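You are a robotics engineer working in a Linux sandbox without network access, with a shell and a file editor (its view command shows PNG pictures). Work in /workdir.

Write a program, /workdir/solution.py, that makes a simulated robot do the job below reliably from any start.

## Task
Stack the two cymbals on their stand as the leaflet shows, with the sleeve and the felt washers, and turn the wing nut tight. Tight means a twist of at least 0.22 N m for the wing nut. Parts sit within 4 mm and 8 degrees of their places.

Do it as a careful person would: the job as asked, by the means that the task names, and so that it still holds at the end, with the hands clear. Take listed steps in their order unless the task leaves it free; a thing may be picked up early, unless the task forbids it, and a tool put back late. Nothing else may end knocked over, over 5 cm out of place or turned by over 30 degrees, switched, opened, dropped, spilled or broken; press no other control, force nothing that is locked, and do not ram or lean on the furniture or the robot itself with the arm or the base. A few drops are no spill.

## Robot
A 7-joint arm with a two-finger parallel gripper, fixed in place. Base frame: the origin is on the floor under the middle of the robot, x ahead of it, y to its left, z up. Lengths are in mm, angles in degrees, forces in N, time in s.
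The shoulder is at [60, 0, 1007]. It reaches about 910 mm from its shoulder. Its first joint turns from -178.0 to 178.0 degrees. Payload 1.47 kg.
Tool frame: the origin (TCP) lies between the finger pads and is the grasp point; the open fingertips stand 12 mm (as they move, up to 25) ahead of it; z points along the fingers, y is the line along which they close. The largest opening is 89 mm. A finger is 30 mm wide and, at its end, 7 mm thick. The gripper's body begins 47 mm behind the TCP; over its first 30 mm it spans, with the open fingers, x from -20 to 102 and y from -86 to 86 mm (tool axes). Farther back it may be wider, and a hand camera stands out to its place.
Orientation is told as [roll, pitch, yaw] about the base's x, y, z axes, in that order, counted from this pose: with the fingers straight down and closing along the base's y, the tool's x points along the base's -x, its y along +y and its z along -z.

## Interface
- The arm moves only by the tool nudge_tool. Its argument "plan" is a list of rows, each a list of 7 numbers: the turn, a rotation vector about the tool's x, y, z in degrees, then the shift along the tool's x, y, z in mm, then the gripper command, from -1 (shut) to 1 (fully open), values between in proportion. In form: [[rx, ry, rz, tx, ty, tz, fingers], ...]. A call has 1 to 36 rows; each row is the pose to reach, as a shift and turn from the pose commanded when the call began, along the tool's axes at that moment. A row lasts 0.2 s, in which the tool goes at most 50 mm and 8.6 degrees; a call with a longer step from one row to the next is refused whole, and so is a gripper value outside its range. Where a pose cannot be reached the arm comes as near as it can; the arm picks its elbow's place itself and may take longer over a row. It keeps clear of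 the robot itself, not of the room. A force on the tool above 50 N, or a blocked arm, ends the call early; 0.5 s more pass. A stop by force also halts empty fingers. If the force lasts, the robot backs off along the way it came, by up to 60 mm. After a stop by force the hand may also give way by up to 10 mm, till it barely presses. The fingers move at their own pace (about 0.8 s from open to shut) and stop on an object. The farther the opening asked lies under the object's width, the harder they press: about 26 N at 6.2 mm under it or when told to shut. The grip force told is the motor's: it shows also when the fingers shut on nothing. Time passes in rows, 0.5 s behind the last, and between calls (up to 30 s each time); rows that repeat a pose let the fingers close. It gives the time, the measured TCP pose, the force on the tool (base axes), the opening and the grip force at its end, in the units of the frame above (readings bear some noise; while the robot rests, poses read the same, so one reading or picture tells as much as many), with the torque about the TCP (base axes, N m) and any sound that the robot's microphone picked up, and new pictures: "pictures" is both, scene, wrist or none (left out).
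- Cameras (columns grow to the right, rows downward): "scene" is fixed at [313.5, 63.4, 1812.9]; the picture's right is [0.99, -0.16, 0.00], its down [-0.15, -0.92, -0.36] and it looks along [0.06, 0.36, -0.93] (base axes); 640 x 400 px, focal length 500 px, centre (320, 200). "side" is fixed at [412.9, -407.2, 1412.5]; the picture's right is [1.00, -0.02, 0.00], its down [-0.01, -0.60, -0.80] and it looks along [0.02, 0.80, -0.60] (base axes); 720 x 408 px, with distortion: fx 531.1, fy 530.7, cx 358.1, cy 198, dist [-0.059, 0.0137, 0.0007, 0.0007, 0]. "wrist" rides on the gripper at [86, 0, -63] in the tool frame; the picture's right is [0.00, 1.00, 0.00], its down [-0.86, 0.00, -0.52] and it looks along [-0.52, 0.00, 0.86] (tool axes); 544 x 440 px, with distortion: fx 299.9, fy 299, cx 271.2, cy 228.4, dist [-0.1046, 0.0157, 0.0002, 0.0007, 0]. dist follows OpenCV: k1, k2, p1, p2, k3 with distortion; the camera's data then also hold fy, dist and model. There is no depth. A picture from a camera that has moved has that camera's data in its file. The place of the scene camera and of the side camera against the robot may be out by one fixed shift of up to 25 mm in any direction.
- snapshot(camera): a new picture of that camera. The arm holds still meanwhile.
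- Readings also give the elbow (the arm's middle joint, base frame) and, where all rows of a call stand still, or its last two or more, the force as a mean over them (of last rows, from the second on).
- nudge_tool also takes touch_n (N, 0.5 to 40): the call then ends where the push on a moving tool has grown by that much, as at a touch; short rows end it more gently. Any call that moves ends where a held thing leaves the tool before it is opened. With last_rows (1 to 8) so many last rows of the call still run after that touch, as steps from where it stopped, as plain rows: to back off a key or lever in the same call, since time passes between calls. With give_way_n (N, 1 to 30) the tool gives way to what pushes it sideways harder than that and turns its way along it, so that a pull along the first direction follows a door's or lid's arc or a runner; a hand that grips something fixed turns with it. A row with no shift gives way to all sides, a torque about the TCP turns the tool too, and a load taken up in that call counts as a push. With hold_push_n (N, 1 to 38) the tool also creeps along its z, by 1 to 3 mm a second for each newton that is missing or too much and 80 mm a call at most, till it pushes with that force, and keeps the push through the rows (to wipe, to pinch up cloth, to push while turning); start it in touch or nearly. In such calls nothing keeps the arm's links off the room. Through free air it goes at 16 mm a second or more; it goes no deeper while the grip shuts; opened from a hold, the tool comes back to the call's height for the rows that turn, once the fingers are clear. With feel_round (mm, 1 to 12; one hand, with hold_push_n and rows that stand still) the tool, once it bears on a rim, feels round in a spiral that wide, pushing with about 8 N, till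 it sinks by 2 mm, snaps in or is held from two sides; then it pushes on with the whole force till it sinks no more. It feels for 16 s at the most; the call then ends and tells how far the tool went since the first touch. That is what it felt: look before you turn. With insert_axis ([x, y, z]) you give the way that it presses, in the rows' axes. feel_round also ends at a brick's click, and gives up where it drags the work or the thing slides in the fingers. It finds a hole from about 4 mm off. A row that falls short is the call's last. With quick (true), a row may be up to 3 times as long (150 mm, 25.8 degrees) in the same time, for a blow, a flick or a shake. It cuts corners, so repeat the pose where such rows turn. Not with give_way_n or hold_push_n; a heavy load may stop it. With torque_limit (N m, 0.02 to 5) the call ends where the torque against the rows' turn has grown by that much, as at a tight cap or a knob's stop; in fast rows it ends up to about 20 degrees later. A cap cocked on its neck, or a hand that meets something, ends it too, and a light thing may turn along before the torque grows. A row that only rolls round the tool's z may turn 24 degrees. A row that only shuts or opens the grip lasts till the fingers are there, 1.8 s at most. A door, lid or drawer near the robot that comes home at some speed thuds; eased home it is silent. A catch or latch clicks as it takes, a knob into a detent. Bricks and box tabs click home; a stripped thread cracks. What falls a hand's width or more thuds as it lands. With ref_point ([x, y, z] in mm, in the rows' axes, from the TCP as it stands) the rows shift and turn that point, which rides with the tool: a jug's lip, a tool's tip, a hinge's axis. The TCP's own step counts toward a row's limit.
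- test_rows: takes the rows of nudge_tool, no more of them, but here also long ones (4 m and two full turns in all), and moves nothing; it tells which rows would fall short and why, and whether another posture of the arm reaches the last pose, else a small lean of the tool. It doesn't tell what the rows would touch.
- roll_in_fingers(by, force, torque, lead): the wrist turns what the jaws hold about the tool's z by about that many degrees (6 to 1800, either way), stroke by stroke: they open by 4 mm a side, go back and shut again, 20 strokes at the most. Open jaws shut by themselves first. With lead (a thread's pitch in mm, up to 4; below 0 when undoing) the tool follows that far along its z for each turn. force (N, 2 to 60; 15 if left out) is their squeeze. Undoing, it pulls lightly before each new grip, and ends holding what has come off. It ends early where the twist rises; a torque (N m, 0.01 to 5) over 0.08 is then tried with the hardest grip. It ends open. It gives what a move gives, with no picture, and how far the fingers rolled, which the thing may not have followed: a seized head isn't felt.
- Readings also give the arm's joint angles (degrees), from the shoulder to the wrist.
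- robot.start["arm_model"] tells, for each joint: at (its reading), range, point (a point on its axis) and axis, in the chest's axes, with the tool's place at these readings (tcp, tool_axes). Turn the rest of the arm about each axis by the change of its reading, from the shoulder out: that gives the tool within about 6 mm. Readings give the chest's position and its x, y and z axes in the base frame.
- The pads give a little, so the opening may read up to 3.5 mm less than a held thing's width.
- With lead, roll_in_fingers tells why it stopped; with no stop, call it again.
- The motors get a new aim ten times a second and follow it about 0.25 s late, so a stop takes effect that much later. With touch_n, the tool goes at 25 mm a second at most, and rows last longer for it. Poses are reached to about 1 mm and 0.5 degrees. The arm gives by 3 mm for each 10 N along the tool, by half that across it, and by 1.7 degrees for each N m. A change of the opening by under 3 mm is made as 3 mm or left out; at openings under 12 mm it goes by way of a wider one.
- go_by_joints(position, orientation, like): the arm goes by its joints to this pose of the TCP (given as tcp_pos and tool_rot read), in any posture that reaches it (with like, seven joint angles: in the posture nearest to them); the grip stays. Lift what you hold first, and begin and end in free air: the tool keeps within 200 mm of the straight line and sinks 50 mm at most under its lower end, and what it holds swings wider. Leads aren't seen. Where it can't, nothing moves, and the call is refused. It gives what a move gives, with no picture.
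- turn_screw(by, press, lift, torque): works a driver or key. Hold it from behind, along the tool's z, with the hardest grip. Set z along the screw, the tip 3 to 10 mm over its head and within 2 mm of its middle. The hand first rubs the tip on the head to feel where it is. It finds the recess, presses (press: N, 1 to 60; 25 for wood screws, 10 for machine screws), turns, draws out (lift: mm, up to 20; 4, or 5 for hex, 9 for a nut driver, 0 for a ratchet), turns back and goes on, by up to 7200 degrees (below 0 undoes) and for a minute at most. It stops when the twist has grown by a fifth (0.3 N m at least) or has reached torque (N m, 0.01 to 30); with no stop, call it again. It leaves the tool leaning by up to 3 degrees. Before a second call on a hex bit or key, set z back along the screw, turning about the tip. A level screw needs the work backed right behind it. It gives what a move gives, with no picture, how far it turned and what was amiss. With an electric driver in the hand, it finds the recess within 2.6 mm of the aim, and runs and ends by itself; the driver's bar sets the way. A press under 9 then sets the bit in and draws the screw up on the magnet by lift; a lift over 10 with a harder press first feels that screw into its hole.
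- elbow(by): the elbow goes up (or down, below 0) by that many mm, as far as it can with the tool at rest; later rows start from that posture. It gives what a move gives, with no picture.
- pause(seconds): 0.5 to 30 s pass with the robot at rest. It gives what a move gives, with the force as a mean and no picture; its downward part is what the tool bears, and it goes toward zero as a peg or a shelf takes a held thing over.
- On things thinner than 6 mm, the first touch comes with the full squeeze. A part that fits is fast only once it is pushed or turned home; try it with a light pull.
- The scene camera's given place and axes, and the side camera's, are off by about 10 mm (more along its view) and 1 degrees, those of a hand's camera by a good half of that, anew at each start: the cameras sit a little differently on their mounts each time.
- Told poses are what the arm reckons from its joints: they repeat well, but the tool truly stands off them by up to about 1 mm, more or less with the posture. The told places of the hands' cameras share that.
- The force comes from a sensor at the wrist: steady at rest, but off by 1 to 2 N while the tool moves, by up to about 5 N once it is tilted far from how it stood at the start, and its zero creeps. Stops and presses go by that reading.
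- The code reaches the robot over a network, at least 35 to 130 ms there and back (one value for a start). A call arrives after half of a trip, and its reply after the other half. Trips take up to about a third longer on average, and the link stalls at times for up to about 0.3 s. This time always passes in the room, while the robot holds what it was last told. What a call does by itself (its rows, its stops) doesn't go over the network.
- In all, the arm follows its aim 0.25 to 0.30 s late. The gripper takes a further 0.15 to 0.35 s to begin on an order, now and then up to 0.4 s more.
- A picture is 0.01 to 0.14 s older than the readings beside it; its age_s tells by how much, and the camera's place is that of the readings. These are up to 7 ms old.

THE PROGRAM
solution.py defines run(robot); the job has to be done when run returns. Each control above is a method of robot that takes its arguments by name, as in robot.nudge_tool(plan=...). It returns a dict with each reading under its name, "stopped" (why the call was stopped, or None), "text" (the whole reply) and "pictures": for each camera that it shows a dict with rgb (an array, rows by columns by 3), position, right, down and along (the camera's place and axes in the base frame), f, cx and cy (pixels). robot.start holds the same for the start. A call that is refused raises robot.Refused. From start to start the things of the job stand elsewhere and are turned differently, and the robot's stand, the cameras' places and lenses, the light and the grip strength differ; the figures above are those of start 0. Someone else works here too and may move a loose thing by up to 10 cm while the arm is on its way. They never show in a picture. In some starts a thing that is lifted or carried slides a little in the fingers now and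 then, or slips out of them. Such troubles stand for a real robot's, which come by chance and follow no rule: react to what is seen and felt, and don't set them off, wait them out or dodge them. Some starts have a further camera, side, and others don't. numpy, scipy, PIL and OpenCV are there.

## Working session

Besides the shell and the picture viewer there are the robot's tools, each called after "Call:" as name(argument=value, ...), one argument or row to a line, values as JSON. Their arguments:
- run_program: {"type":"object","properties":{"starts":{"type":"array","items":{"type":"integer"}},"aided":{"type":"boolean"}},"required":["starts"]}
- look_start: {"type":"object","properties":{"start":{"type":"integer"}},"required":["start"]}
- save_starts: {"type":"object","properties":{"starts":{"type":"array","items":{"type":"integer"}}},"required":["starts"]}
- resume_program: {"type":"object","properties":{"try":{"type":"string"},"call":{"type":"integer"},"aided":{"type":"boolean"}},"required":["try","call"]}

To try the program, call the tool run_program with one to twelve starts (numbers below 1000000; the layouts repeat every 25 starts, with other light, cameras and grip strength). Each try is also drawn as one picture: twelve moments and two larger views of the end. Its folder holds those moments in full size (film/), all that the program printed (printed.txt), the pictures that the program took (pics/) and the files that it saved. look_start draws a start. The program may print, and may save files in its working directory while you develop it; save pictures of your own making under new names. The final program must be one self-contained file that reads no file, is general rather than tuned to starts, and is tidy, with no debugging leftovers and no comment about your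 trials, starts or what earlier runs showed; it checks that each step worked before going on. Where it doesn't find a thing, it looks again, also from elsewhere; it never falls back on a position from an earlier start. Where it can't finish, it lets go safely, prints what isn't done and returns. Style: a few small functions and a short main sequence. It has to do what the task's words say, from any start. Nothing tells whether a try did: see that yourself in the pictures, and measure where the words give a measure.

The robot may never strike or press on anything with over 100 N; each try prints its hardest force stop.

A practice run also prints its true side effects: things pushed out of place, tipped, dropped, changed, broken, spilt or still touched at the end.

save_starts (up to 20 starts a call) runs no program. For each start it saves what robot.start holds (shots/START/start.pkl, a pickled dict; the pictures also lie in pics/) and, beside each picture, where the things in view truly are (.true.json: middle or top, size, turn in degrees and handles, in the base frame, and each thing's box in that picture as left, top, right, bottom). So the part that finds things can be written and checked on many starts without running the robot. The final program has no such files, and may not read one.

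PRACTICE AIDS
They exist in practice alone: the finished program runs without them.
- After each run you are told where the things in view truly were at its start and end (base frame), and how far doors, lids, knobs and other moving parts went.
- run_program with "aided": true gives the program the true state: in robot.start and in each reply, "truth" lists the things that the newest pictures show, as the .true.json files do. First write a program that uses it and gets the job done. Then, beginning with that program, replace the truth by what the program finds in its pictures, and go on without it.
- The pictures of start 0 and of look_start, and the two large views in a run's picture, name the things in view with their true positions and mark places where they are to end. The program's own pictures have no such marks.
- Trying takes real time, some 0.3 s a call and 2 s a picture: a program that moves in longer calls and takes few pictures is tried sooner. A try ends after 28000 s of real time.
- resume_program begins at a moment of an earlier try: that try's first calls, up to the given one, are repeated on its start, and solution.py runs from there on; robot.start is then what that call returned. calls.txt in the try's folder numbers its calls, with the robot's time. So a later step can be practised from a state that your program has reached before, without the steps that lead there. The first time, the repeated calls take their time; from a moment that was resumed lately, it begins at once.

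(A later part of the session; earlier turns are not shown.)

```bash
cd /workdir && ls && ls dev src && wc -l src/* && cat dev/resume.txt; cat dev/L.sh; cat dev/sum.sh; cat dev/mk.sh
```

```text
dev
pics
runs
shots
solution.py
src
start0
dev:
L.sh
base.py
base2.py
c.sh
collect.py
collect2.py
debug.py
ed.py
explore1.py
explore2.py
leaf.py
lg.sh
m_scene_0.png
m_scene_18.png
m_scene_9.png
m_side_0.png
m_side_18.png
m_side_9.png
meas.py
mk.sh
mont.py
off.py
off2.py
resume.txt
shapes.py
show.py
sol_023.py
src_022
starts.txt
sum.sh
t1.py
t10.py
t11.py
t12.py
t13.py
t14.py
t15.py
t2.py
t3.py
t4.py
t5.py
t6.py
t7.py
t8.py
t9.py
tr.py
v.png
v0.png
v1.png
v2.png
vis.py

src:
a_geo.py
b_parts.py
c_vision.py
d_arm.py
e_job.py
f_steps.py
  132 src/a_geo.py
  112 src/b_parts.py
  181 src/c_vision.py
   83 src/d_arm.py
  172 src/e_job.py
  318 src/f_steps.py
  998 total
025_start131 6
#!/bin/bash
awk -v a=$2 -v b=$3 '{ if ($0 ~ /^  [0-9]/) n=$1; if (n>=a && n<=b) print }' /workdir/runs/$1/log.txt | sed -e 's/  */ /g' -e 's/ M[-0-9.]*//' -e 's/ J\[[^]]*\]//' | grep -v "look_from\|^SETBACK in put_on\|^follow False" | cut -c1-${4:-170}; echo
#!/bin/bash
for r in "$@"; do echo -n "#### $r"; awk '{ if ($0 ~ /^  [0-9]/) {n=$1; if ($3!=last) {if (last ~ /tap_past|tighten|set_down|flat/ && (c>2 || last !~ /tap/)) printf "%s:%d@%d ", substr(last,1,3), c, n; c=0; last=$3}; c++; if ($3=="hover_over_rod" && match($0,/hand \[.*\]/)) {h=substr($0,RSTART+5); gsub(/ +/," ",h); printf "%s ", h}} else if ($0 ~ /^SETBACK in put_on/) printf "!!%s@%d ", substr($0,19,70), n; else if ($0 ~ /^follow True/) printf "!!moved@%d ", n; else if ($0 ~ /^recognise/) printf "r%s ", substr($2,2); else if ($0 ~ /^==/ && $0!=p) {p=$0; printf "\n%s: ", $2} }' /workdir/runs/$r/log.txt | sed -e 's/the arm did not arrive (stopped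 in row [0-9]*: the held thing[a-z ]*/SLIPOUT/g' -e 's/the [a-z ]* was not where it was expected/NOTTHERE/g'; echo; done
#!/bin/bash
cd /workdir; cat src/[a-z]_*.py > solution.py; [ "$1" = clean ] || cat dev/debug.py >> solution.py
python3 -c "import ast;ast.parse(open('solution.py').read())"
```

```bash
cd /workdir && cat src/a_geo.py src/b_parts.py
```

```text
"""Stacks two cymbals, a sleeve and three felts on their stand and turns the wing nut tight.

Things are found with the wrist camera by fitting edge models to its pictures; the camera's mount is
calibrated on the stand first. Lengths are in mm, angles in degrees, forces in N.
"""
from itertools import product
from typing import NamedTuple

import cv2
import numpy as np
from scipy import ndimage
from scipy.spatial import ConvexHull
from scipy.spatial.transform import Rotation

norm = np.linalg.norm
UP = np.array([0, 0, 1.])
SHOULDER = np.array([60, 0, 1007.])
FINGERS_DOWN = np.diag([-1., 1, -1])
CAMERA = np.array([86, 0, -63.])        # in the tool frame
OPEN = 88.9


class Setback(Exception):
    """A step did not work; the text says why."""


# Geometry

class Pose(NamedTuple):
    p: np.ndarray
    R: np.ndarray = np.eye(3)

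    def __call__(self, points):
        return self.p + points @ self.R.T

    def __matmul__(self, other):
        return Pose(self(other.p), self.R @ other.R)

    def inverse(self):
        return Pose(-self.p @ self.R, self.R.T)

    def shifted(self, by):
        return Pose(self.p + by, self.R)

    def back(self, by):
        return self.shifted(-by * self.R[:, 2])


def turn(vector):
    return Rotation.from_rotvec(vector, degrees=True).as_matrix()


def vector_of(R):
    return Rotation.from_matrix(R).as_rotvec(degrees=True)


def angle(a, b):
    return np.degrees(np.arctan2(norm(np.cross(a, b)), a @ b))


def heading(a):
    return np.array([np.cos(np.radians(a)), np.sin(np.radians(a)), 0])


def apart(a, b):
    return norm((a - b)[..., :2], axis=-1)


def bearing(p):
    return np.degrees(np.arctan2(p[1] - SHOULDER[1], p[0] - SHOULDER[0]))


def polar(a, r, z):
    return np.r_[SHOULDER[:2], z] + r * heading(a)


def spiral(pitch, rings):
    return [k * pitch * heading(a) for k in range(rings + 1) for a in np.linspace(0, 360, max(1, 6 * k), endpoint=False)]


def down(a, yaw=0, lean=0):
    """Fingers down at bearing a: the camera points outward but for yaw, the tips lean outward."""
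    return turn(lean * heading(a - 90)) @ turn(UP * (a + yaw + 180)) @ FINGERS_DOWN


def twist(tool):
    """The tool's turn away from the wrist's middle posture."""
    return vector_of(down(bearing(tool.p)).T @ tool.R)


def stretch(tool):
    """Distance from the shoulder to the wrist; the straight arm gives 649."""
    v = tool.back(247).p - SHOULDER
    along = v @ tool.R[:, 2]
    return np.hypot(np.sqrt(v @ v - along ** 2) - 76, along)


def drawn_in(tool, reach):
    while stretch(tool) > reach:
        tool = tool.shifted(-2 * heading(bearing(tool.p)))
    return tool


def between(a, b, step, spin):
    """Poses from a to b that go round the shoulder and keep off the last joint's ends."""
    ends = [np.r_[bearing(t.p), apart(t.p, SHOULDER), t.p[2], twist(t)] for t in (a, b)]
    count, reach = 1, max(635, stretch(a), stretch(b)) + 1
    while True:
        way = [drawn_in(Pose(polar(*q[:3]), down(q[0]) @ turn(q[3:])), reach) for q in np.linspace(*ends, count + 1)]
        excess = max(max(norm(t.p - s.p) / step, norm(vector_of(s.R.T @ t.R)) / spin) for s, t in zip(way, way[1:]))
        if excess <= 1:
            return way[1:]
        count = int(np.ceil(count * excess))


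def tip(width):
    """How far the fingertips stand ahead of the TCP."""
    return np.sqrt(55 ** 2 - (width / 2 - 9) ** 2) - 29.7


def finger(width, side):
    outline = (0, 38), (0, 0), (7, 0), (10, 11), (13, 22), (22, 34), (32, 47), (42, 60), (15, 70)
    return np.array([[x, side * (width / 2 + y), tip(width) - z] for x in (-15, -5, 5, 15) for y, z in outline])


def hand(width):
    """Points on the fingers, the housing and the camera, in the tool frame."""
    housing = [[44, 57, 0] * heading(a) - UP * z for a in range(0, 360, 15) for z in range(66, 300, 15)]
    camera = [[x, y, -42] for x in range(-24, 110, 12) for y in range(-30, 31, 12)]
    return np.vstack([finger(width, 1), finger(width, -1), housing, camera])


# The things of the job

class Shape:
    """A union of convex pieces, kept as face planes and as points along the edges."""

    def __init__(self, *pieces):
        self.pieces, self.corners, self.planes, rows = pieces, np.vstack(pieces), [], []
        for corners in pieces:
            hull = ConvexHull(corners)
            self.planes.append(np.unique(hull.equations.round(3), axis=0))
            for (face, k), other in np.ndenumerate(hull.neighbors):
                n, m = hull.equations[[face, other], :3]
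                a, b = corners[np.delete(hull.simplices[face], k)]
                if face < other and n @ m < .9999:
                    count = int(norm(b - a) / 3 + .9)
                    rows += [(a + (b - a) * (i + .5) / count, (b - a) / norm(b - a), n, m) for i in range(count)]
        self.points, self.along, self.left, self.right = np.moveaxis(rows, 1, 0)
        self.sharp = (self.left * self.right).sum(1) < .7

    def edges(self, eye):
        """The outline and the sharp edges that show from eye: points and directions."""
        sight = eye - self.points
        left, right = (self.left * sight).sum(1) > 0, (self.right * sight).sum(1) > 0
        i = np.flatnonzero((left != right) | (left & self.sharp))
        for planes in self.planes:
            rate = sight[i] @ planes[:, :3].T + 1e-9
            t = -(self.points[i] @ planes[:, :3].T + planes[:, 3]) / rate
            i = i[np.where(rate < 0, t, 0).max(1) + .002 > np.where(rate > 0, t, 1).min(1)]
        return self.points[i], self.along[i]


def lathe(*profile):
    angles = np.linspace(0, 360, int(20 + .6 * profile[0][0]), endpoint=False)
    return np.array([r * heading(a) + UP * z for r, z in profile for a in angles])


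def drum(r, low, high):
    return lathe((r, low), (r, high))


def circle(r, z):
    return drum(r, z - .02, z + .02)


def wing(side):
    outline = (7.2, 12.6), (18.5, 22.4), (22.2, 22.4), (24.2, 16.4), (17, 5.8), (9.5, 3.2)
    return np.array([[side * x, y, z] for x, z in outline for y in (-2, 2)])


def cymbal(r, drop):
    return Shape(lathe((r, -drop), (35, -9)), lathe((35, -9), (23, .5), (12, 2)))


class Grip(NamedTuple):
    centre: float       # height on the part's axis at which the pads close
    bite: float         # how far the fingertips reach past where the pads first bear
    width: float
    squeeze: float      # the opening asked
    turns: tuple        # ways to turn the closing line: about the part's axis, then towards it
    pitches: range = range(-170, 171, 10)       # ways to turn the hand about the closing line
    short: float = 0    # how far short of the axis the pads first bear


class Part(NamedTuple):
    """The origin of a part is the lower mouth of its hole."""
    name: str
    shape: Shape
    colour: str
    seat: float         # height of the origin over the stand's foot, once the part is on
    lies: tuple         # ways to lie: tilt, number of headings, spins about its axis
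    grips: tuple = ()
    rim: tuple = ()     # of a cymbal: radius, and depth below the origin
    soft: bool = False
    lean: float = 0     # its tilt as it goes on, which keeps the lower finger clear


BOARD, POST_TOP, SLEEVE_TOP, ROD_TOP, NUT_HOME = 9, 69, 149, 167, 153.5
FOOT = Shape(drum(81.5, 0, 9))
STAND = Shape(*FOOT.pieces, circle(13.1, 105), lathe((3.8, 137), (3.8, 166.2), (3.2, ROD_TOP)))
POST = Shape(drum(16, -60, 0), drum(5, 0, 10))
ALL_ROUND, HALF_TURN = tuple((yaw, 0) for yaw in range(0, 360, 15)), range(0, 180, 15)
FLAT = 0, 1, (0,)
FELT = dict(shape=Shape(drum(19, .8, 11.5), circle(7.3, 11.5)), lies=(FLAT, (22, 6, (0,)), (90, 12, (0,))),
            grips=(Grip(7, 5, 38, 29, ALL_ROUND),), soft=True)
SLEEVE = Part('sleeve', Shape(drum(19, .8, 9.2), lathe((5.5, 9), (5.5, 42), (4.8, 44.6))), 'black', 105,
              (FLAT, (22, 8, (0,)), (111, 18, (0,))), (Grip(28, 11, 11.4, 0, ALL_ROUND),))
BY_HUB = Grip(8, 5.5, 21, 0, ((0, 0), (180, 0)))
BY_WING_TIPS = Grip(16.4, 8, 48.5, 40, ((90, 0), (270, 0)))
BY_HUB_FACES = Grip(6.5, 6, 12.2, 0, tuple(product((0, 180), (90, -90))), range(1), short=10.3)
NUT = Part('wing nut', Shape(drum(10.3, .4, 12.6), circle(4.2, .4), circle(4.2, 12.6), wing(1), wing(-1)), 'steel', 162.5,
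           ((0, 1, HALF_TURN), (28, 6, HALF_TURN), (90, 24, (-20, 0, 20)), (110, 24, (0,)), (129, 24, (0,)), (180, 1, HALF_TURN)),
           (BY_HUB, BY_WING_TIPS, BY_HUB_FACES))
STACK = (SLEEVE,
         Part('red felt', colour='red', seat=115, **FELT),
         Part('large cymbal', cymbal(100, 18.7), 'brass', 127, (FLAT,), rim=(100, 20), lean=4),
         Part('first black felt', colour='black', seat=129, **FELT),
         Part('small cymbal', cymbal(75, 15), 'brass', 141, (FLAT,), rim=(75, 17), lean=10),
         Part('second black felt', colour='black', seat=143, **FELT),
         NUT)


def resting(part, table):
    """The poses in which a part may lie, but for its place on the table."""
    poses = [Pose(UP * (table + POST_TOP))] if part.rim else []
    for tilt, headings, spins in part.lies:
        for yaw, spin in product(range(0, 360, 360 // headings), spins):
            R = turn(UP * yaw) @ turn([tilt, 0, 0]) @ turn(UP * spin)
            floor = table - (part.shape.corners @ R[2]).min()
            poses += [Pose(UP * (floor + lift), R) for lift in ([0] if 0 < tilt < 60 else [0, BOARD])]
    return poses
```

```bash
cd /workdir && cat src/c_vision.py src/d_arm.py
```

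```text
# Seeing

FAINT = .015 ** 2       # energy of an edge that counts half
CELL = 3
GRID = np.moveaxis(np.mgrid[-250:1100:CELL, -450:950:CELL, 0:1], 0, -1)[:, :, 0].astype(float)


def sample(image, uv):
    out = cv2.remap(image, uv.astype('f4').reshape(len(uv), -1, 2), None, cv2.INTER_LINEAR)
    return out.reshape(uv.shape[:-1] + image.shape[2:])


def across(field, uv, normals):
    """The part of an edge field that runs across the normals."""
    x, y = np.moveaxis(normals, -1, 0)
    edge = sample(field, uv)
    return edge[..., 0] * (x * x - y * y) + edge[..., 1] * 2 * x * y


class View:
    """A wrist picture as an edge field. All views share mount, the correction to the camera's told pose."""

    def __init__(self, picture, mount, in_the_way):
        self.picture, self.mount, self.blurred = picture, mount, {}
        self.rgb = cv2.GaussianBlur(picture['rgb'].astype('f4'), (0, 0), .8)
        root = np.sqrt(self.rgb / np.median(self.rgb))
        gx, gy = cv2.Sobel(root, -1, 1, 0) / 8, cv2.Sobel(root, -1, 0, 1) / 8
        self.free = np.zeros(root.shape[:2], 'u1')
        self.free[3:-30, 3:-3] = 1
        for corners in in_the_way:
            hull = cv2.convexHull(self.pixels(corners).clip(-9999, 9999).astype('i4'))
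            cv2.polylines(cv2.fillConvexPoly(self.free, hull, 0), [hull], True, 0, 10)
        self.edge = np.dstack([(gx * gx - gy * gy).mean(2), (2 * gx * gy).mean(2)]) * self.free[..., None]
        self.even = self.edge / (norm(self.edge, axis=2, keepdims=True) + FAINT)

    def camera(self, change=0):
        told = Pose(np.array(self.picture['position']), np.array([self.picture[k] for k in ('right', 'down', 'along')]).T)
        mount = self.mount + change
        return told @ Pose(mount[3:], turn(mount[:3]))

    def pixels(self, points, change=0):
        q, lens = self.camera(change).inverse()(points), self.picture
        x, y = np.moveaxis(q[..., :2] / np.maximum(q[..., 2:], 1), -1, 0)
        k1, k2, p1, p2, k3 = lens['dist']
        r = np.minimum(x * x + y * y, 2)
        k = 1 + r * (k1 + r * (k2 + r * k3)) + 2 * (p1 * y + p2 * x)
        return np.stack([(x * k + p2 * r) * lens['f'] + lens['cx'], (y * k + p1 * r) * lens['fy'] + lens['cy']], -1)

    def shows(self, points):
        return sample(self.free, self.pixels(points)) > 0

    def outline(self, shape, pose):
        """The visible edge points of a shape: in space, in the picture, and their normals there."""
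        points, along = shape.edges(pose.inverse()(self.camera().p))
        uv, ahead = self.pixels(pose(np.array([points, points + along])))
        normals = (ahead - uv) @ [[0, 1], [-1, 0]]
        keep = sample(self.free, uv) > 0
        return pose(points[keep]), uv[keep], normals[keep] / (norm(normals[keep], axis=1, keepdims=True) + 1e-9)

    def support(self, uv, normals, blur):
        if blur not in self.blurred:
            self.blurred[blur] = cv2.GaussianBlur(self.even, (0, 0), blur)
        return across(self.blurred[blur], uv, normals).sum(-1) if uv.size else 0

    def offsets(self, uv, normals, span):
        """How far along each normal the best edge lies, and its weight."""
        t = np.arange(-span - 1, span + 1.1, .5)
        e = np.sqrt(np.maximum(across(self.edge, uv[:, None] + t[:, None] * normals[:, None], normals[:, None]), 0))
        t, a, b, c = t[2:-2], e[:, :-4], e[:, 2:-2], e[:, 4:]
        peak = b * (b >= e[:, 1:-3]) * (b >= e[:, 3:-1]) * np.exp(-(t / span) ** 2)
        k = np.arange(len(e)), peak.argmax(1)
        fine = np.clip((c[k] - a[k]) / (4 * b[k] - 2 * a[k] - 2 * c[k] + 1e-9), -.5, .5)
        return t[k[1]] + fine, peak[k] ** 2 / (peak[k] ** 2 + FAINT)


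def score(shape, views, pose):
    """The share of a shape's edges that the pictures bear out."""
    outlines = [view.outline(shape, pose)[1:] for view in views]
    return sum(v.support(*o, .6) for v, o in zip(views, outlines)) / (sum(len(o[0]) for o in outlines) + 20)


def fit(shape, views, pose, slack=(30,) * 6, spans=(5, 4, 3, 3, 2, 2, 2, 2), axes=np.eye(3), tune=False):
    """Pulls a pose onto the edges. slack is the likely turn and shift about axes; tune fits the mount too."""
    stiff = 1 / np.r_[slack, np.repeat([1, 10], 3 * tune)].clip(1e-3) ** 2
    total = np.r_[np.zeros(6), views[0].mount[:6 * tune]]
    for span in spans:
        H, g = np.diag(stiff), -stiff * total
        for view in views:
            points, uv, normals = view.outline(shape, pose)
            if len(points):
                offset, weight = view.offsets(uv, normals, span)
                weight /= 1 + (4 * offset / span) ** 2
                moves = [np.radians(np.cross(a, points - pose.p)) for a in axes.T] + list(axes.T)
                moved = [*view.pixels(np.array([points + .1 * m for m in moves]))]
                moved += [view.pixels(points, .1 * e) for e in np.eye(6 * tune)]
                J = 10 * ((moved - uv) * normals).sum(2)
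                H, g = H + J * weight @ J.T, g + J * weight @ offset
        step = np.linalg.solve(H, g)
        total += step
        pose = Pose(pose.p + axes @ step[3:6], turn(axes @ step[:3]) @ pose.R)
        views[0].mount[:6 * tune] += step[6:]
    return pose


def match(shape, views, poses, span, step, tries=3, blur=2, **options):
    """Slides each pose over a level square, fits the likeliest and gives the best with its score."""
    shifts = np.mgrid[-span:span + .1:step, -span:span + .1:step, 0:1].reshape(3, -1).T
    found = []
    for pose in poses:
        total, count = np.zeros(len(shifts)), 20
        for view in views:
            points, _, normals = view.outline(shape, pose)
            k = len(points) // 60 + 1
            total += k * view.support(view.pixels(points[::k] + shifts[:, None]), normals[::k], blur)
            count += len(points)
        found.append((total.max() / count, pose.shifted(shifts[total.argmax()])))
    fits = [fit(shape, views, pose, **options) for _, pose in sorted(found, key=lambda f: -f[0])[:tries]]
    return max(((score(shape, views, pose), pose) for pose in fits), key=lambda f: f[0])


def colour_fits(part, views, pose):
    ring = pose(lathe((50, -10) if part.rim else (13, 9)))
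    seen = np.vstack([sample(v.rgb, v.pixels(ring))[v.shows(ring)] / np.median(v.rgb[..., 1]) for v in views])
    r, g, b = np.median(seen, 0) if len(seen) else (1, 1, 1)
    return dict(red=r > 1.7 * g and g < 1.6 * b, black=r < 1.5 * g and g < .75, brass=r > 1.4 * b, steel=True)[part.colour]


def recognise(part, views, poses, span, step, **options):
    """Like match, but the score also takes in the colour, and that a felt may pass for the sleeve."""
    sure, pose = match(part.shape, views, poses, span, step, **options)
    if part is SLEEVE:
        sure -= 3 * max(0, score(FELT['shape'], views, fit(FELT['shape'], views, pose)) - sure)
    return sure * colour_fits(part, views, pose), pose


def mosaic(views, z):
    """The plane at height z, blended over the views: colour, edge strength and cornerness."""
    total, weight, plane = 0, 1e-6, GRID + UP * z
    for view in views:
        strength = norm(view.even, axis=2)
        corner = cv2.GaussianBlur(strength, (0, 0), 7) - norm(cv2.GaussianBlur(view.even, (0, 0), 7), axis=2)
        w = view.shows(plane)[..., None] / (1 + (norm(plane - view.camera().p, axis=2, keepdims=True) / 400) ** 6)
        total = total + w * sample(np.dstack([view.rgb, norm(view.edge, axis=2) ** .5, corner]), view.pixels(plane))
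        weight = weight + w
    total /= weight
    return total[..., :3], total[..., 3], total[..., 4]


def cells(points):
    return np.rint((points - GRID[0, 0])[:, :2] / CELL).clip(0, np.subtract(GRID.shape[:2], 1)).astype('i4')


def grown(mask, by):
    """A mask of the grid widened by so many mm, or narrowed if below 0."""
    if by < 0:
        return ndimage.distance_transform_edt(mask) * CELL > -by
    return ndimage.distance_transform_edt(~mask) * CELL <= by


def dark_disc(colour):
    """The place that looks most like the stand's foot: dark within, and light all round."""
    light = np.log(colour[..., 1] + 1).astype('f4')
    light[colour[..., 1] < 1] = np.median(light[light > 1])
    r = CELL * np.hypot(*np.mgrid[-40:41, -40:41])
    inner, outer = (cv2.filter2D(light, -1, (k / k.sum()).astype('f4')) for k in ((r > 40) & (r < 70), (r > 92) & (r < 115)))
    reach = apart(GRID, SHOULDER)
    return GRID.reshape(-1, 3)[np.argmax((outer - inner) * (reach > 390) * (reach < 800))]


def surfaces(colour, edges, stand):
    """Masks of the bare table, of the boards and of the whole table top."""
    ring = abs(apart(GRID, stand) - 115) < 15
    tone = np.log(colour + 1) - np.median(np.log(colour[ring] + 1), 0)
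    plain = (np.ptp(tone, axis=2) < .12) & (abs(tone[..., 1] + .15) < .45) & (edges < .02)
    label = ndimage.label(grown(plain, -5))[0]
    bare = grown(np.isin(label, label[grown(plain, -45)]), 5) & plain
    top = cv2.fillConvexPoly(np.zeros(bare.shape, 'u1'), cv2.convexHull(cv2.findNonZero(bare.astype('u1'))), 1) > 0
    wood = ndimage.binary_fill_holes(top & (tone[..., 0] - tone[..., 2] > .3))
    return bare, grown(grown(wood, -65), 95) & wood, top


# Moving

class Arm:
    def __init__(self, robot):
        self.robot, self.width, self.mount = robot, OPEN, np.zeros(6)
        self.read(robot.start)

    def read(self, reply):
        self.reply, self.gap = reply, reply['gripper_width']
        R = Rotation.from_euler('xyz', reply['tool_rot'], degrees=True).as_matrix()
        self.pose = Pose(np.array(reply['tcp_pos']), R @ FINGERS_DOWN)

    def move(self, *poses, width=None, step=45, spin=8.3, **options):
        """Goes through the poses, with one opening or one for each; tells whether it arrived."""
        way = []
        widths = np.broadcast_to(self.width if width is None else width, len(poses))
        for a, b, w in zip((self.pose, *poses), poses, widths):
            way += [(pose, min(w, OPEN)) for pose in between(a, b, step, spin)]
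        self.width, way = way[-1][1], way + way[-1:]
        for rows in (way[i:i + 36] for i in range(0, len(way), 36)):
            steps = [(self.pose.inverse() @ pose, w) for pose, w in rows]
            self.read(self.robot.nudge_tool(plan=[[*vector_of(t.R), *t.p, 2 * w / OPEN - 1] for t, w in steps], **options))
            if self.reply['stopped'] or norm(self.pose.p - rows[-1][0].p) > 8:
                return False
        return norm(vector_of(self.pose.R.T @ poses[-1].R)) < 4

    def go(self, *poses, **options):
        if not self.move(*poses, **options):
            raise Setback(f"the arm did not arrive ({self.reply['stopped'] or 'out of reach'})")

    def feel(self, pose, force=3):
        """A slow move that ends at a touch; gives the way left."""
        return 0 if self.move(pose, step=3, touch_n=force) else norm(self.pose.p - pose.p)

    def grip(self, width):
        self.go(self.pose, width=width)

    def holds(self):
        return self.gap > self.width + 1.2

    def overhead(self, tool):
        """The pose over this one in which the hand clears everything, drawn in as far as reach asks."""
        return drawn_in(tool.shifted(UP * max(0, 1010 - tool.p[2])), 620)

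    def untwist(self, a):
        home = Pose(polar(a, 480, 1060), down(a))
        angles = Rotation.from_matrix(home.R @ FINGERS_DOWN).as_euler('xyz', degrees=True)
        self.read(self.robot.go_by_joints(position=home.p.tolist(), orientation=angles.tolist(), like=[a, 0, 0, 90, 0, 90, 0]))

    def travel(self, goal, width=None):
        """Up, across and down to goal; an empty hand straightens the elbow on the way."""
        joints = self.reply['joint angles']
        if not self.holds() and max(abs(joints[2]), abs(joints[4])) > 30:
            self.go(self.overhead(self.pose))
            self.untwist(bearing(goal.p))
        self.go(self.overhead(self.pose), self.overhead(goal), goal, width=[self.width] + 2 * [width or self.width])

    def look(self, in_the_way=()):
        fingers = [self.pose(finger(self.gap, side)) for side in (-1, 1)]
        return View(self.robot.snapshot(camera='wrist')['pictures']['wrist'], self.mount, [*fingers, *in_the_way])

    def look_from(self, poses, in_the_way=()):
        views = []
        for pose in poses:
            (self.go if views else self.travel)(pose, width=OPEN)
            views.append(self.look(in_the_way))
        return views


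def hover(point, yaw, distance, lean=0, side=0):
    """The tool pointing at a point from above, leaning outward as far as reach asks."""
    for lean in range(lean, 60, 3):
        tool = Pose(point, turn(side * heading(bearing(point))) @ down(bearing(point), yaw, lean)).back(distance)
        if stretch(tool) < 630:
            return tool
    raise Setback('a thing is out of reach')


def overview(bearings, r):
    """Tool poses from which the camera looks straight down on the table."""
    return [Pose(polar(a, r, 1150), down(a, 0, 31)) @ Pose(-CAMERA) for a in bearings]
```

```bash
cd /workdir && cat src/e_job.py
```

```text
# What is where

class Scene:
    """What is known of the table: the stand's foot, the parts on it and those that still lie about."""

    def __init__(self, arm):
        self.arm, self.stand, self.done, self.stack = arm, None, [], STAND
        self.places, self.posts, self.doubts, self.misses, self.surveys = {}, {}, [], [], 0
        self.bare = self.likely = self.ground = self.views = self.hold = None

    def find_stand(self):
        """Finds the stand and calibrates the camera on it, until all views agree."""
        for attempt in range(6):
            views = self.arm.look_from(overview((70, 40, 10), 580 - 60 * (attempt % 2)))
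            foot = dark_disc(mosaic(views, 750)[0]) + UP * 740
            top = foot + UP * ROD_TOP
            looks = (0, 90, 30, 0), (45, 70, 10, 25), (70, 50), (140, 50), (0, 50), (-140, 50), (-70, 50), (-45, 70, 10, -25)
            views = self.arm.look_from([hover(top, *look) for look in looks])
            self.arm.mount[:] = 0
            pose = fit(FOOT, views, Pose(foot), (0, 0, 0, 30, 30, 10), (30, 20, 15, 10, 6, 4, 3), tune=True)
            pose = fit(STAND, views, pose, (0, 0, 0, 30, 30, 10), (4, 3, 2, 2, 2), tune=True)
            singly = [fit(STAND, [view], pose, (0, 0, 0, 30, 30, 0)) for view in views]
            if all(score(FOOT, [view], one) > .55 and apart(one.p, pose.p) < 1.5 for view, one in zip(views, singly)):
                self.stand = pose.p
                return
            self.arm.mount[:] = 0
        raise Setback('the stand was not found')

    def follow_stand(self, views, least):
        """Checks the stand's place in pictures; tells whether it had moved by more than least."""
        for span, step in (4, 2), (120, 3):
            sure, pose = match(self.stack, views, [Pose(self.stand)], span, step, slack=(0, 0, 0, 30, 30, 0))
            if sure > .35:
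                moved = apart(pose.p, self.stand) > least
                self.stand = pose.p if moved else self.stand
                return moved

    def map_table(self, colour, edges):
        """Where parts are likely to lie, and how high the ground is; what is neither table nor board counts as a hill."""
        self.bare, boards, top = surfaces(colour, edges, self.stand)
        known = grown(self.bare | boards | (apart(GRID, self.stand) < 100), 45)
        self.likely = .7 * grown(known, -30) + .3 * grown(known, -52)
        unknown = ndimage.distance_transform_edt(top & (self.likely == 0)) * CELL
        self.ground = self.stand[2] + BOARD * ndimage.gaussian_filter(boards * 1., 1) + 1.4 * unknown

    def stacked(self):
        return [self.stand + piece for piece in self.stack.pieces[len(STAND.pieces):]]

    def survey(self):
        """Maps the table and makes a best guess for each part that is not on the stand yet."""
        shift, r = ((0, 580), (8, 660), (-8, 500))[self.surveys % 3]
        self.surveys += 1
        views = self.arm.look_from(overview(np.arange(90, -11, -25) + shift, r), self.stacked())
        colour, edges, corner = mosaic(views, self.stand[2] + BOARD)
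        if self.bare is None:
            self.map_table(colour, edges)
        corner *= self.likely ** 2
        peaks = (corner == ndimage.maximum_filter(corner, 11)) & (corner > .15) & (apart(GRID, SHOULDER) < 890)
        spots, self.places = sorted(zip(corner[peaks], GRID[peaks]), key=lambda s: -s[0]), {}
        for part in sorted(STACK[len(self.done):], key=lambda part: not part.rim):
            guess = self.guess_cymbal(part, views) if part.rim else self.guess_small(part, views, spots)
            if guess is not None:
                self.places[part] = guess
                spots = [s for s in spots if apart(s[1], guess.p) > (part.rim[0] - 5 if part.rim else 30)]

    def guess_cymbal(self, part, views):
        tiles = [polar(a, r, 0) for r in (450, 590, 730, 870) for a in np.arange(-20, 110, 8000 / r)]
        poses = [pose.shifted(tile) for tile in tiles for pose in resting(part, self.stand[2])[:2]]
        sure, pose = recognise(part, views, poses, 72, 4, blur=3)
        if sure > .4 and pose.p[2] > self.stand[2] + POST_TOP - 8:
            self.posts[part] = Pose(pose.p)
        return pose if sure > .4 else None

    def guess_small(self, part, views, spots):
        poses, best = resting(part, self.stand[2]), (.04, None)
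        spots = [s for s in spots if apart(s[1], self.stand) > 45]
        for corner, spot in spots[:6 if part is NUT else 12]:
            near = [view for view in views if view.shows(spot + UP[None] * self.stand[2])[0]] or views
            sure, pose = recognise(part, near, [pose.shifted(spot) for pose in poses], 18, 3, blur=1.5, spans=(3, 2, 2))
            rank = sure * corner / 2 ** sum(p is part and apart(at, pose.p) < 25 for p, at in self.doubts)
            if rank > best[0] and all(apart(pose.p, other.p) > 30 for other in self.places.values()):
                best = rank, pose
        return best[1]

    def seat(self, part):
        return Pose(self.stand + UP * part.seat)

    def look_at_stand(self):
        return self.arm.look_from([hover(self.stand + UP * 150, *look) for look in ((80, 70, 0, -20), (0, 80), (-80, 70, 0, 20))])

    def look_at(self, part, point):
        """Pictures of a point from three sides; the hand keeps clear of things, and so does the sight where it can."""
        room, shift = Room(self, part), (0, 15, -15)[len(self.doubts) % 3]
        for distance in range(135 if part.rim else 110, 260, 15):
            looks = [hover(point + UP * 10, yaw + shift, distance) for yaw in (70, 0, -70, -130, 130)]
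            if all(room.gaps(tool(hand(OPEN))).min() > 12 for tool in looks):
                break
        looks.sort(key=lambda tool: room.gaps(np.linspace(point, tool(CAMERA), 50)[8:], below=True).min() < 12)
        return self.arm.look_from(sorted(looks[:3], key=lambda tool: twist(tool)[2]), self.stacked())

    def locate(self, part):
        """The pose of a part from close pictures, on the stand or where it lies."""
        if part not in self.places:
            self.survey()
        guess = self.places.pop(part, self.seat(part)).p
        if apart(guess, self.stand) < 10 and guess[2] > self.stand[2] + 90:
            spins = resting(part, 0)[:24:2] if part is NUT else [Pose(UP, turn(12 * v)) for v in spiral(1, 2 * bool(part.rim))]
            poses = [Pose(self.stand + UP * z, s.R) for z in np.arange(min(part.seat, NUT_HOME), ROD_TOP + 3, 3) for s in spins]
            self.views, likely = self.look_at_stand(), 1
        else:
            poses = [pose.shifted(guess * [1, 1, 0]) for pose in resting(part, self.stand[2])]
            self.views, likely = self.look_at(part, guess), max(.7, self.likely[tuple(cells(guess[None])[0])])
        sure, pose = recognise(part, self.views, poses, 24, 2, tries=12)
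        if sure * likely < (.3 if part is NUT else .45):
            self.doubts.append((part, guess))
            raise Setback(f'the {part.name} was not where it was expected')
        if pose.R[2, 2] > np.cos(np.radians(4)):
            pose = fit(part.shape, self.views, Pose(pose.p, aligned(pose.R, UP)), (0, 0, 30, 30, 30, 30), (2, 2, 2))
        over = pose(part.shape.corners)[:, 2].min() - self.stand[2] - np.array([0, BOARD])
        self.places[part] = pose.shifted(-UP * over[abs(over) < 3].sum())
        return self.places[part]

    def seated(self, part, pose):
        low, high = (NUT_HOME - 4, ROD_TOP - 2) if part is NUT else (part.seat - 3.5, part.seat + 3.5)
        return apart(pose.p, self.stand) < 4 and low < pose.p[2] - self.stand[2] < high and angle(pose.R[:, 2], UP) < 7

    def shunned(self, tool):
        """A cost for a grasp that is like those tried before."""
        alike = [miss for miss in self.misses if norm(miss.p - tool.p) < 25 and abs(miss.R[:, 1] @ tool.R[:, 1]) > .9]
        return sum(12 + 12 * (miss.R[:, 2] @ tool.R[:, 2] > .97) for miss in alike)

    def add(self, part):
        self.done.append(part)
        self.misses = []
        self.places.pop(part)
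        self.stack = Shape(*self.stack.pieces, *(piece + UP * part.seat for piece in part.shape.pieces))
        self.follow_stand(self.views, 1.8)


class Room:
    """What the hand has to keep clear of: the ground, and upright cylinders round all things but one part."""

    def __init__(self, scene, but):
        things = [(scene.stack, Pose(scene.stand)), *((POST, pose) for pose in scene.posts.values()),
                  *((part.shape, pose) for part, pose in scene.places.items() if part is not but)]
        pieces = [pose(piece) for shape, pose in things for piece in shape.pieces]
        self.ground, self.low, self.high = scene.ground, *(np.array([end(p, 0) for p in pieces]) for end in (np.min, np.max))
        self.middle = (self.low + self.high) / 2
        self.radius = np.array([apart(piece, middle).max() + 4 for piece, middle in zip(pieces, self.middle)])

    def gaps(self, points, below=False):
        """How far points are from the things; the room under them counts only with below."""
        z = points[:, 2:]
        gaps = np.maximum(apart(points[:, None], self.middle) - self.radius, z - self.high[:, 2] - 2)
        return (np.maximum(gaps, self.low[:, 2] - z - 3) if below else gaps).min(1)

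    def trouble(self, tool, width, below=False):
        """A cost for a tool pose: nearness to things, to the ends of the reach and to the wrist's ends."""
        wrist, reach = norm(twist(tool)), stretch(tool)
        if wrist > 150 or reach > 642:
            return np.inf
        points = tool(hand(width))
        gap = min(2 * self.gaps(points, below).min(), (points[:, 2] - self.ground[tuple(cells(points).T)]).min())
        return 6 * max(0, -gap) + .5 * max(0, reach - 625) + .1 * max(0, 350 - reach) + .03 * wrist


def aligned(R, axis, own=UP):
    """R, turned the shortest way that brings its direction own onto axis."""
    across = np.cross(R @ own, axis)
    return turn(across / (norm(across) + 1e-12) * angle(R @ own, axis)) @ R
```

```bash
cd /workdir && cat src/f_steps.py
```

```text
# Picking up and putting down

def grasps(part, pose, room):
    """Ways to take a small part: a cost, the tool's pose, the grip, and the part's pose in the hand."""
    floor, rolls = pose(part.shape.corners)[:, 2].min(), range(-20, 21, 10) if part is NUT else (0,)
    for grip in part.grips:
        for (yaw, tilt), pitch, roll in product(grip.turns, grip.pitches, rolls):
            square = turn(UP * yaw) @ FINGERS_DOWN @ turn([tilt, 0, 0]) @ turn([0, pitch, 0])
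            R, width = pose.R @ square @ turn([roll, 0, 0]), grip.width + 9
            if R[2, 2] > -.45:
                continue
            straight = grip is part.grips[0] and pitch == roll == 0
            shift = 0 if straight or tilt else np.clip(30 * R[2, 0], -11, 11)
            tool = Pose(pose(UP * grip.centre), R) @ Pose(np.array([shift, 0, grip.bite - grip.short - tip(grip.width)]))
            low = min(tool(finger(w, side))[:, 2].min() for w in (width, grip.width) for side in (-1, 1))
            rise = max(0, floor + .3 - low) / -R[2, 2]
            tool, bite = tool.back(rise), grip.bite - rise - np.radians(abs(roll)) * grip.width / 2
            if bite > 1.5 and (cost := room.trouble(tool.back(70), width)) < 40:
                cost = max(cost, *(room.trouble(tool.back(by), width, below=True) for by in (0, 30)))
                cost += 4 * max(0, 6 - bite) + 20 * (not straight) + 25 * (abs(pitch) > 70) + .15 * abs(pitch) + .4 * abs(roll)
                yield cost, tool, grip, Pose(tool.inverse()(pose(UP * grip.centre)), square.T) @ Pose(-UP * grip.centre)


def best(scene, part, ways):
    """The cheapest way to take a part, other than those tried before if there is a choice."""
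    ways = [way for way in ways if way[0] < 200]
    if not ways:
        raise Setback(f'there is no room to take the {part.name}')
    way = min(ways, key=lambda way: way[0] + scene.shunned(way[1]))
    scene.misses.append(way[1])
    return way[1:]


def pick_small(scene, part, pose):
    """Takes a small part, and nothing with it; gives its pose in the hand."""
    arm = scene.arm
    tool, grip, hold = best(scene, part, grasps(part, pose, Room(scene, part)))
    width = grip.width + 9
    arm.travel(tool.back(70), width)
    arm.go(tool.back(50))
    unladen = arm.reply['contact_force'][2]
    if arm.feel(tool, force=4) < 3:
        arm.grip(grip.squeeze)
        there = arm.pose
        if arm.holds() and abs(arm.gap - grip.width) < 9 and arm.feel(there.back(12), force=8) < 3:
            if unladen - arm.reply['contact_force'][2] < 1.7:
                arm.go(tool.back(70))
                return hold.shifted((there.inverse() @ tool).p * [1, 0, 1])
        arm.feel(there)
        arm.grip(width)
    arm.go(tool.back(70))
    raise Setback(f'the fingers did not get the {part.name}')


def free_spots(scene, room, size):
    """Three places with room round them and within easy reach, each with a cost."""
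    spots = GRID[::3, ::3].reshape(-1, 3)
    free = np.minimum(ndimage.distance_transform_edt(scene.bare)[::3, ::3].ravel() * CELL, room.gaps(spots))
    loss = np.maximum(size + 30 - free, 0) + .3 * np.maximum(abs(apart(spots, SHOULDER) - 540) - 60, 0)
    for _ in range(3):
        spot = spots[loss.argmin()]
        yield spot + UP * scene.stand[2], loss.min()
        loss[apart(spots, spot) < 80] = np.inf


def set_down(scene, part, hold):
    """Puts a part on a free spot, as nearly upright as the hand can."""
    arm, room, found = scene.arm, Room(scene, part), []
    tilts = [0, 12, 25, 33, *(tilt for tilt, _, _ in part.lies if tilt >= 90)]
    for spot, cost in free_spots(scene, room, norm(part.shape.corners, axis=1).max()):
        for yaw, tilt, axis in product(range(0, 360, 20), tilts, [*hold.R[:2], *-hold.R[:2]]):
            if abs(axis[2]) < .5 and (tilt < 90 or abs(axis @ hold.R[1]) > .9):
                R = turn(UP * yaw) @ turn(tilt * axis)
                pose = Pose(spot - UP * (part.shape.corners @ R[2]).min(), R)
                found.append((cost + room.trouble(pose @ hold.inverse(), arm.gap + 6) + .6 * tilt, pose))
    pose = min(found, key=lambda f: f[0])[1]
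    tool = pose @ hold.inverse()
    arm.travel(tool.shifted(UP * 30))
    arm.feel(tool.shifted(-UP * 8))
    _, closing, along = tool.R.T
    arm.go(arm.pose.shifted(6 * closing[2] * closing), width=arm.gap + 12)
    arm.go(arm.pose.shifted(-30 * abs(closing[2]) * along * [1, 1, 0]), step=4)
    arm.go(arm.pose.back(70))
    scene.places[part] = pose


def level(facing, pitch, side):
    """Fingers pointing along a heading and closing up and down, the camera to the right or to the left."""
    z, x = turn(pitch * heading(facing + 90)) @ heading(facing), heading(facing - 90 * side)
    return np.c_[x, np.cross(z, x), z]


def at_rim(part, pose, facing, side, lift, pitch, width):
    """The tool with its lower finger under a cymbal's rim, which it has raised by the angle lift."""
    (r, drop), R = part.rim, level(facing, pitch, side)
    frame = Pose(pose.p, aligned(np.eye(3), pose.R[:, 2])) @ Pose(14 * heading(facing) + UP, turn(lift * heading(facing + 90)))
    rim = frame(-(r + 14) * heading(facing) - (drop + 1) * UP)
    return Pose(rim, R) @ Pose(np.array([0, -side * width / 2, 28 - tip(width)]))


FACINGS = 30, 45, 20, 60, -30, -45, -20, -60


def pick_cymbal(scene, part, pose):
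    """Slips a finger under the rim, tips the cymbal on its post and pinches it; gives its pose in the hand."""
    arm, room, ways = scene.arm, Room(scene, part), []
    for order, off in enumerate(FACINGS):
        facing, side = bearing(pose.p) + off, np.sign(off)
        scoop = [at_rim(part, pose, facing, side, 16 * k, 33 - 25 * k, 34 - 20 * k) for k in np.linspace(0, 1, 7)]
        entry = scoop[0] @ Pose(np.array([0, 5 * side, 0]))
        cost = room.trouble(entry, 34) + room.trouble(entry.back(25), 34) + room.trouble(scoop[-1], 14)
        ways.append((cost + 2 * order, entry, scoop, off))
    entry, scoop, off = best(scene, part, ways)
    arm.travel(entry.back(50), 34)
    if arm.feel(entry, force=4) < 3:
        arm.go(*scoop, width=np.linspace(34, 14, 7))
        arm.go(at_rim(part, pose, bearing(pose.p) + off, np.sign(off), 16, 8, 2), width=0)
        arm.grip(0)
        if arm.holds():
            hold = at_rim(part, Pose(0 * UP), 0, np.sign(off), 0, -8, 2).inverse()
            arm.go(arm.pose.shifted(UP * 25), step=5)
            return hold
    arm.go(entry.back(50), width=34)
    raise Setback(f'the fingers did not get the {part.name}')


# Putting on the rod

def over_rod(stand, hold, R, z, lean=0):
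    """The tool that holds a part on the rod's axis at height z, upright but for a lean about the tool's x."""
    facing = np.degrees(np.arctan2(R[1, 2], R[0, 2]))
    R = aligned(R, turn(lean * heading(facing + 90)) @ UP, hold.R[:, 2])
    return Pose(stand + UP * z - R @ hold.p, R)


def lower(arm, tool, z, force=2.5):
    """Lowers the hand till it touches; tool is its pose for height 0. Gives the height reached."""
    arm.feel(tool.shifted(UP * z), force=force)
    return arm.pose.p[2] - tool.p[2]


def tap_past(arm, tool, top, offsets, depth):
    """Taps at the offsets until the held part sinks past an edge; gives tool with the offset that passed."""
    z = top
    for offset in offsets:
        tool_there = tool.shifted(offset)
        above = tool_there.shifted(UP * (max(z, top - 2) + 3.5))
        arm.move(arm.pose.shifted(UP * max(0, above.p[2] - arm.pose.p[2])), above, step=8, touch_n=6)
        z = lower(arm, tool_there, top - depth - 4)
        if not arm.holds():
            raise Setback('the part slipped out')
        if z < top - depth:
            return tool_there


def centred(arm, tool):
    """Feels for the rod from both ends of two lines across the hole; gives tool with the rod in the middle."""
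    z = UP * (arm.pose.p[2] - tool.p[2])
    for line in (tool.R[:, 0], np.cross(UP, tool.R[:, 0])):
        ends = []
        for sign in (1, -1):
            arm.move(tool.shifted(z), touch_n=6)
            arm.move(tool.shifted(z + sign * 7 * line), step=1.5, touch_n=2.2)
            ends.append((arm.pose.p - tool.p) @ line)
        tool = tool.shifted(np.mean(ends) * line)
    arm.move(tool.shifted(z), touch_n=6)
    return tool


def hover_over_rod(scene, part, hold, least=8):
    """Carries a part to the stand, wherever that is by then; gives the tool's pose for height 0."""
    arm, a, room = scene.arm, bearing(scene.stand), Room(scene, part)
    ways = [down(a, 120 if part is NUT else 0)]
    if part.rim:
        side = np.sign(-hold.R[1, 2])
        ways = [level(a + side * off, 4, side) for off in (45, 30, 60, 20, 75)]
    tools = [over_rod(scene.stand, hold, R, 0, part.lean) for R in ways]
    tool = min(tools, key=lambda tool: round(room.trouble(tool.shifted(UP * ROD_TOP), 14) / 8))
    arm.travel(tool.shifted(UP * (ROD_TOP + 30)))
    moved = scene.follow_stand([arm.look()], least)
    return hover_over_rod(scene, part, hold, 1.5) if moved else tool


def onto_rod(scene, part, hold):
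    """Gets the rod's end into the hole of a held part. That may have slid in the hand, so it is done by touch."""
    arm = scene.arm
    for attempt in range(2):
        tool = hover_over_rod(scene, part, hold, 1.5 if attempt else 8)
        offsets = spiral(2.5, 7)
        if not part.rim:
            aside = tool.shifted(5 * tool.R[:, 1])
            arm.go(aside.shifted(UP * (ROD_TOP + 25)))
            slid = lower(arm, aside, ROD_TOP - 15) - ROD_TOP
            tool, offsets = tool.shifted(UP * slid), spiral(1, 1) + spiral(2.2 if part.soft else 1, 4)
            if slid < -13:
                continue
        if passed := tap_past(arm, tool, ROD_TOP, offsets, 2.5 if part is NUT else 5):
            return passed
    raise Setback(f'the {part.name} did not go over the rod')


def past_sleeve(arm, tool):
    """Works a cymbal's close-fitting hole over the sleeve's end."""
    for _ in range(4):
        tool = centred(arm, tool)
        if passed := tap_past(arm, tool, SLEEVE_TOP, spiral(.7, 1) + spiral(.9, 1)[1:], 4):
            return passed
    raise Setback('the cymbal did not go over the sleeve')


def thread_on(scene, part, hold):
    """Takes a held part down the rod. A squeezed felt stops on the sleeve's end, and drops once it is let go."""
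    arm, tool = scene.arm, onto_rod(scene, part, hold)
    if part is NUT:
        screw(arm, 230, 2, hold.p)
    elif part.soft:
        lower(arm, centred(arm, tool), part.seat - 1)
    elif part.rim:
        lower(arm, past_sleeve(arm, tool), part.seat - 1, 6)
    else:
        for _ in range(4):
            if lower(arm, tool, part.seat - 1, 6) < part.seat + 2:
                break
            tool = Pose(np.r_[arm.pose.p[:2], tool.p[2]], tool.R)


def let_go(arm, part):
    if part.rim:
        arm.grip(14)
        arm.go(arm.pose.shifted(-45 * arm.pose.R[:, 2] * [1, 1, 0] - 6 * UP), step=4)
    else:
        arm.grip(62 if part is NUT else arm.gap + 16)
        arm.go(arm.pose.shifted(UP * 40))


def screw(arm, by, sink=0, centre=(0, 0, 0), **options):
    """Turns the hand clockwise about the upright through a point of the tool frame."""
    axis = Pose(arm.pose(np.array(centre)))
    start, parts = axis.inverse() @ arm.pose, np.linspace(0, 1, int(by // 8) + 2)[1:]
    return arm.move(*(Pose(axis.p - UP * sink * k, turn(-UP * by * k)) @ start for k in parts), **options)


def tighten(scene, pose):
    """Turns the nut down by half turns, and at last in small steps, until the twist is well over the mark."""
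    arm, a = scene.arm, bearing(scene.stand)
    yaw = (np.degrees(np.arctan2(pose.R[1, 0], pose.R[0, 0])) - a + 50) % 180 - 50
    place = scene.stand + UP * (NUT_HOME + 5.5 + tip(21))
    arm.travel(Pose(place + UP * 30, down(a, yaw)), 62)
    for _ in range(26):
        arm.go(Pose(place, down(a, yaw)), width=62)
        arm.go(Pose(place, down(a, yaw)))
        rest = arm.reply['moment'][2]
        arm.grip(0)
        if not 17 < arm.gap < 40:
            break
        screw(arm, 90 - twist(arm.pose)[2], .9, torque_limit=.15)
        while twist(arm.pose)[2] < 87:
            screw(arm, 3)
            if arm.reply['moment'][2] - rest > TIGHT:
                return let_go(arm, NUT)
        arm.grip(62)
        yaw = 90
    let_go(arm, NUT)
    raise Setback('the wing nut did not get tight')


TIGHT = .38


def put_on(scene, part):
    """One round of work on a part; tells whether it is seen to be in its place."""
    arm, pose = scene.arm, scene.locate(part)
    if scene.seated(part, pose):
        if part is NUT:
            tighten(scene, pose)
            return scene.locate(NUT).p[2] < scene.stand[2] + NUT_HOME + 3
        return True
    scene.hold = (pick_cymbal if part.rim else pick_small)(scene, part, pose)
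    if part.rim or (scene.hold.R[2, 2] < -.997 and abs(arm.gap - part.grips[0].width) < 9):
        try:
            thread_on(scene, part, scene.hold)
        finally:
            scene.places[part] = scene.seat(part)
        let_go(arm, part)
    else:
        set_down(scene, part, scene.hold)
    return False


def persist(scene, part):
    """Works on a part round after round, backing off and emptying the hand after a setback."""
    arm = scene.arm
    for _ in range(24):
        try:
            if arm.holds():
                set_down(scene, part, scene.hold)
            if scene.stand is None:
                scene.find_stand()
            if put_on(scene, part):
                return True
        except (Setback, arm.robot.Refused) as why:
            print(f'{part.name}: {why}')
            arm.move(arm.pose.shifted(UP * 30), touch_n=10)
            arm.move(arm.pose)
    return False


def run(robot):
    arm = Arm(robot)
    scene = Scene(arm)
    arm.go(arm.overhead(arm.pose))
    arm.untwist(70)
    for part in STACK:
        if not persist(scene, part):
            print('Not done:', ', '.join(part.name for part in STACK[len(scene.done):]))
            break
        scene.add(part)
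    arm.move(arm.overhead(arm.pose.shifted(UP * 40)))
```

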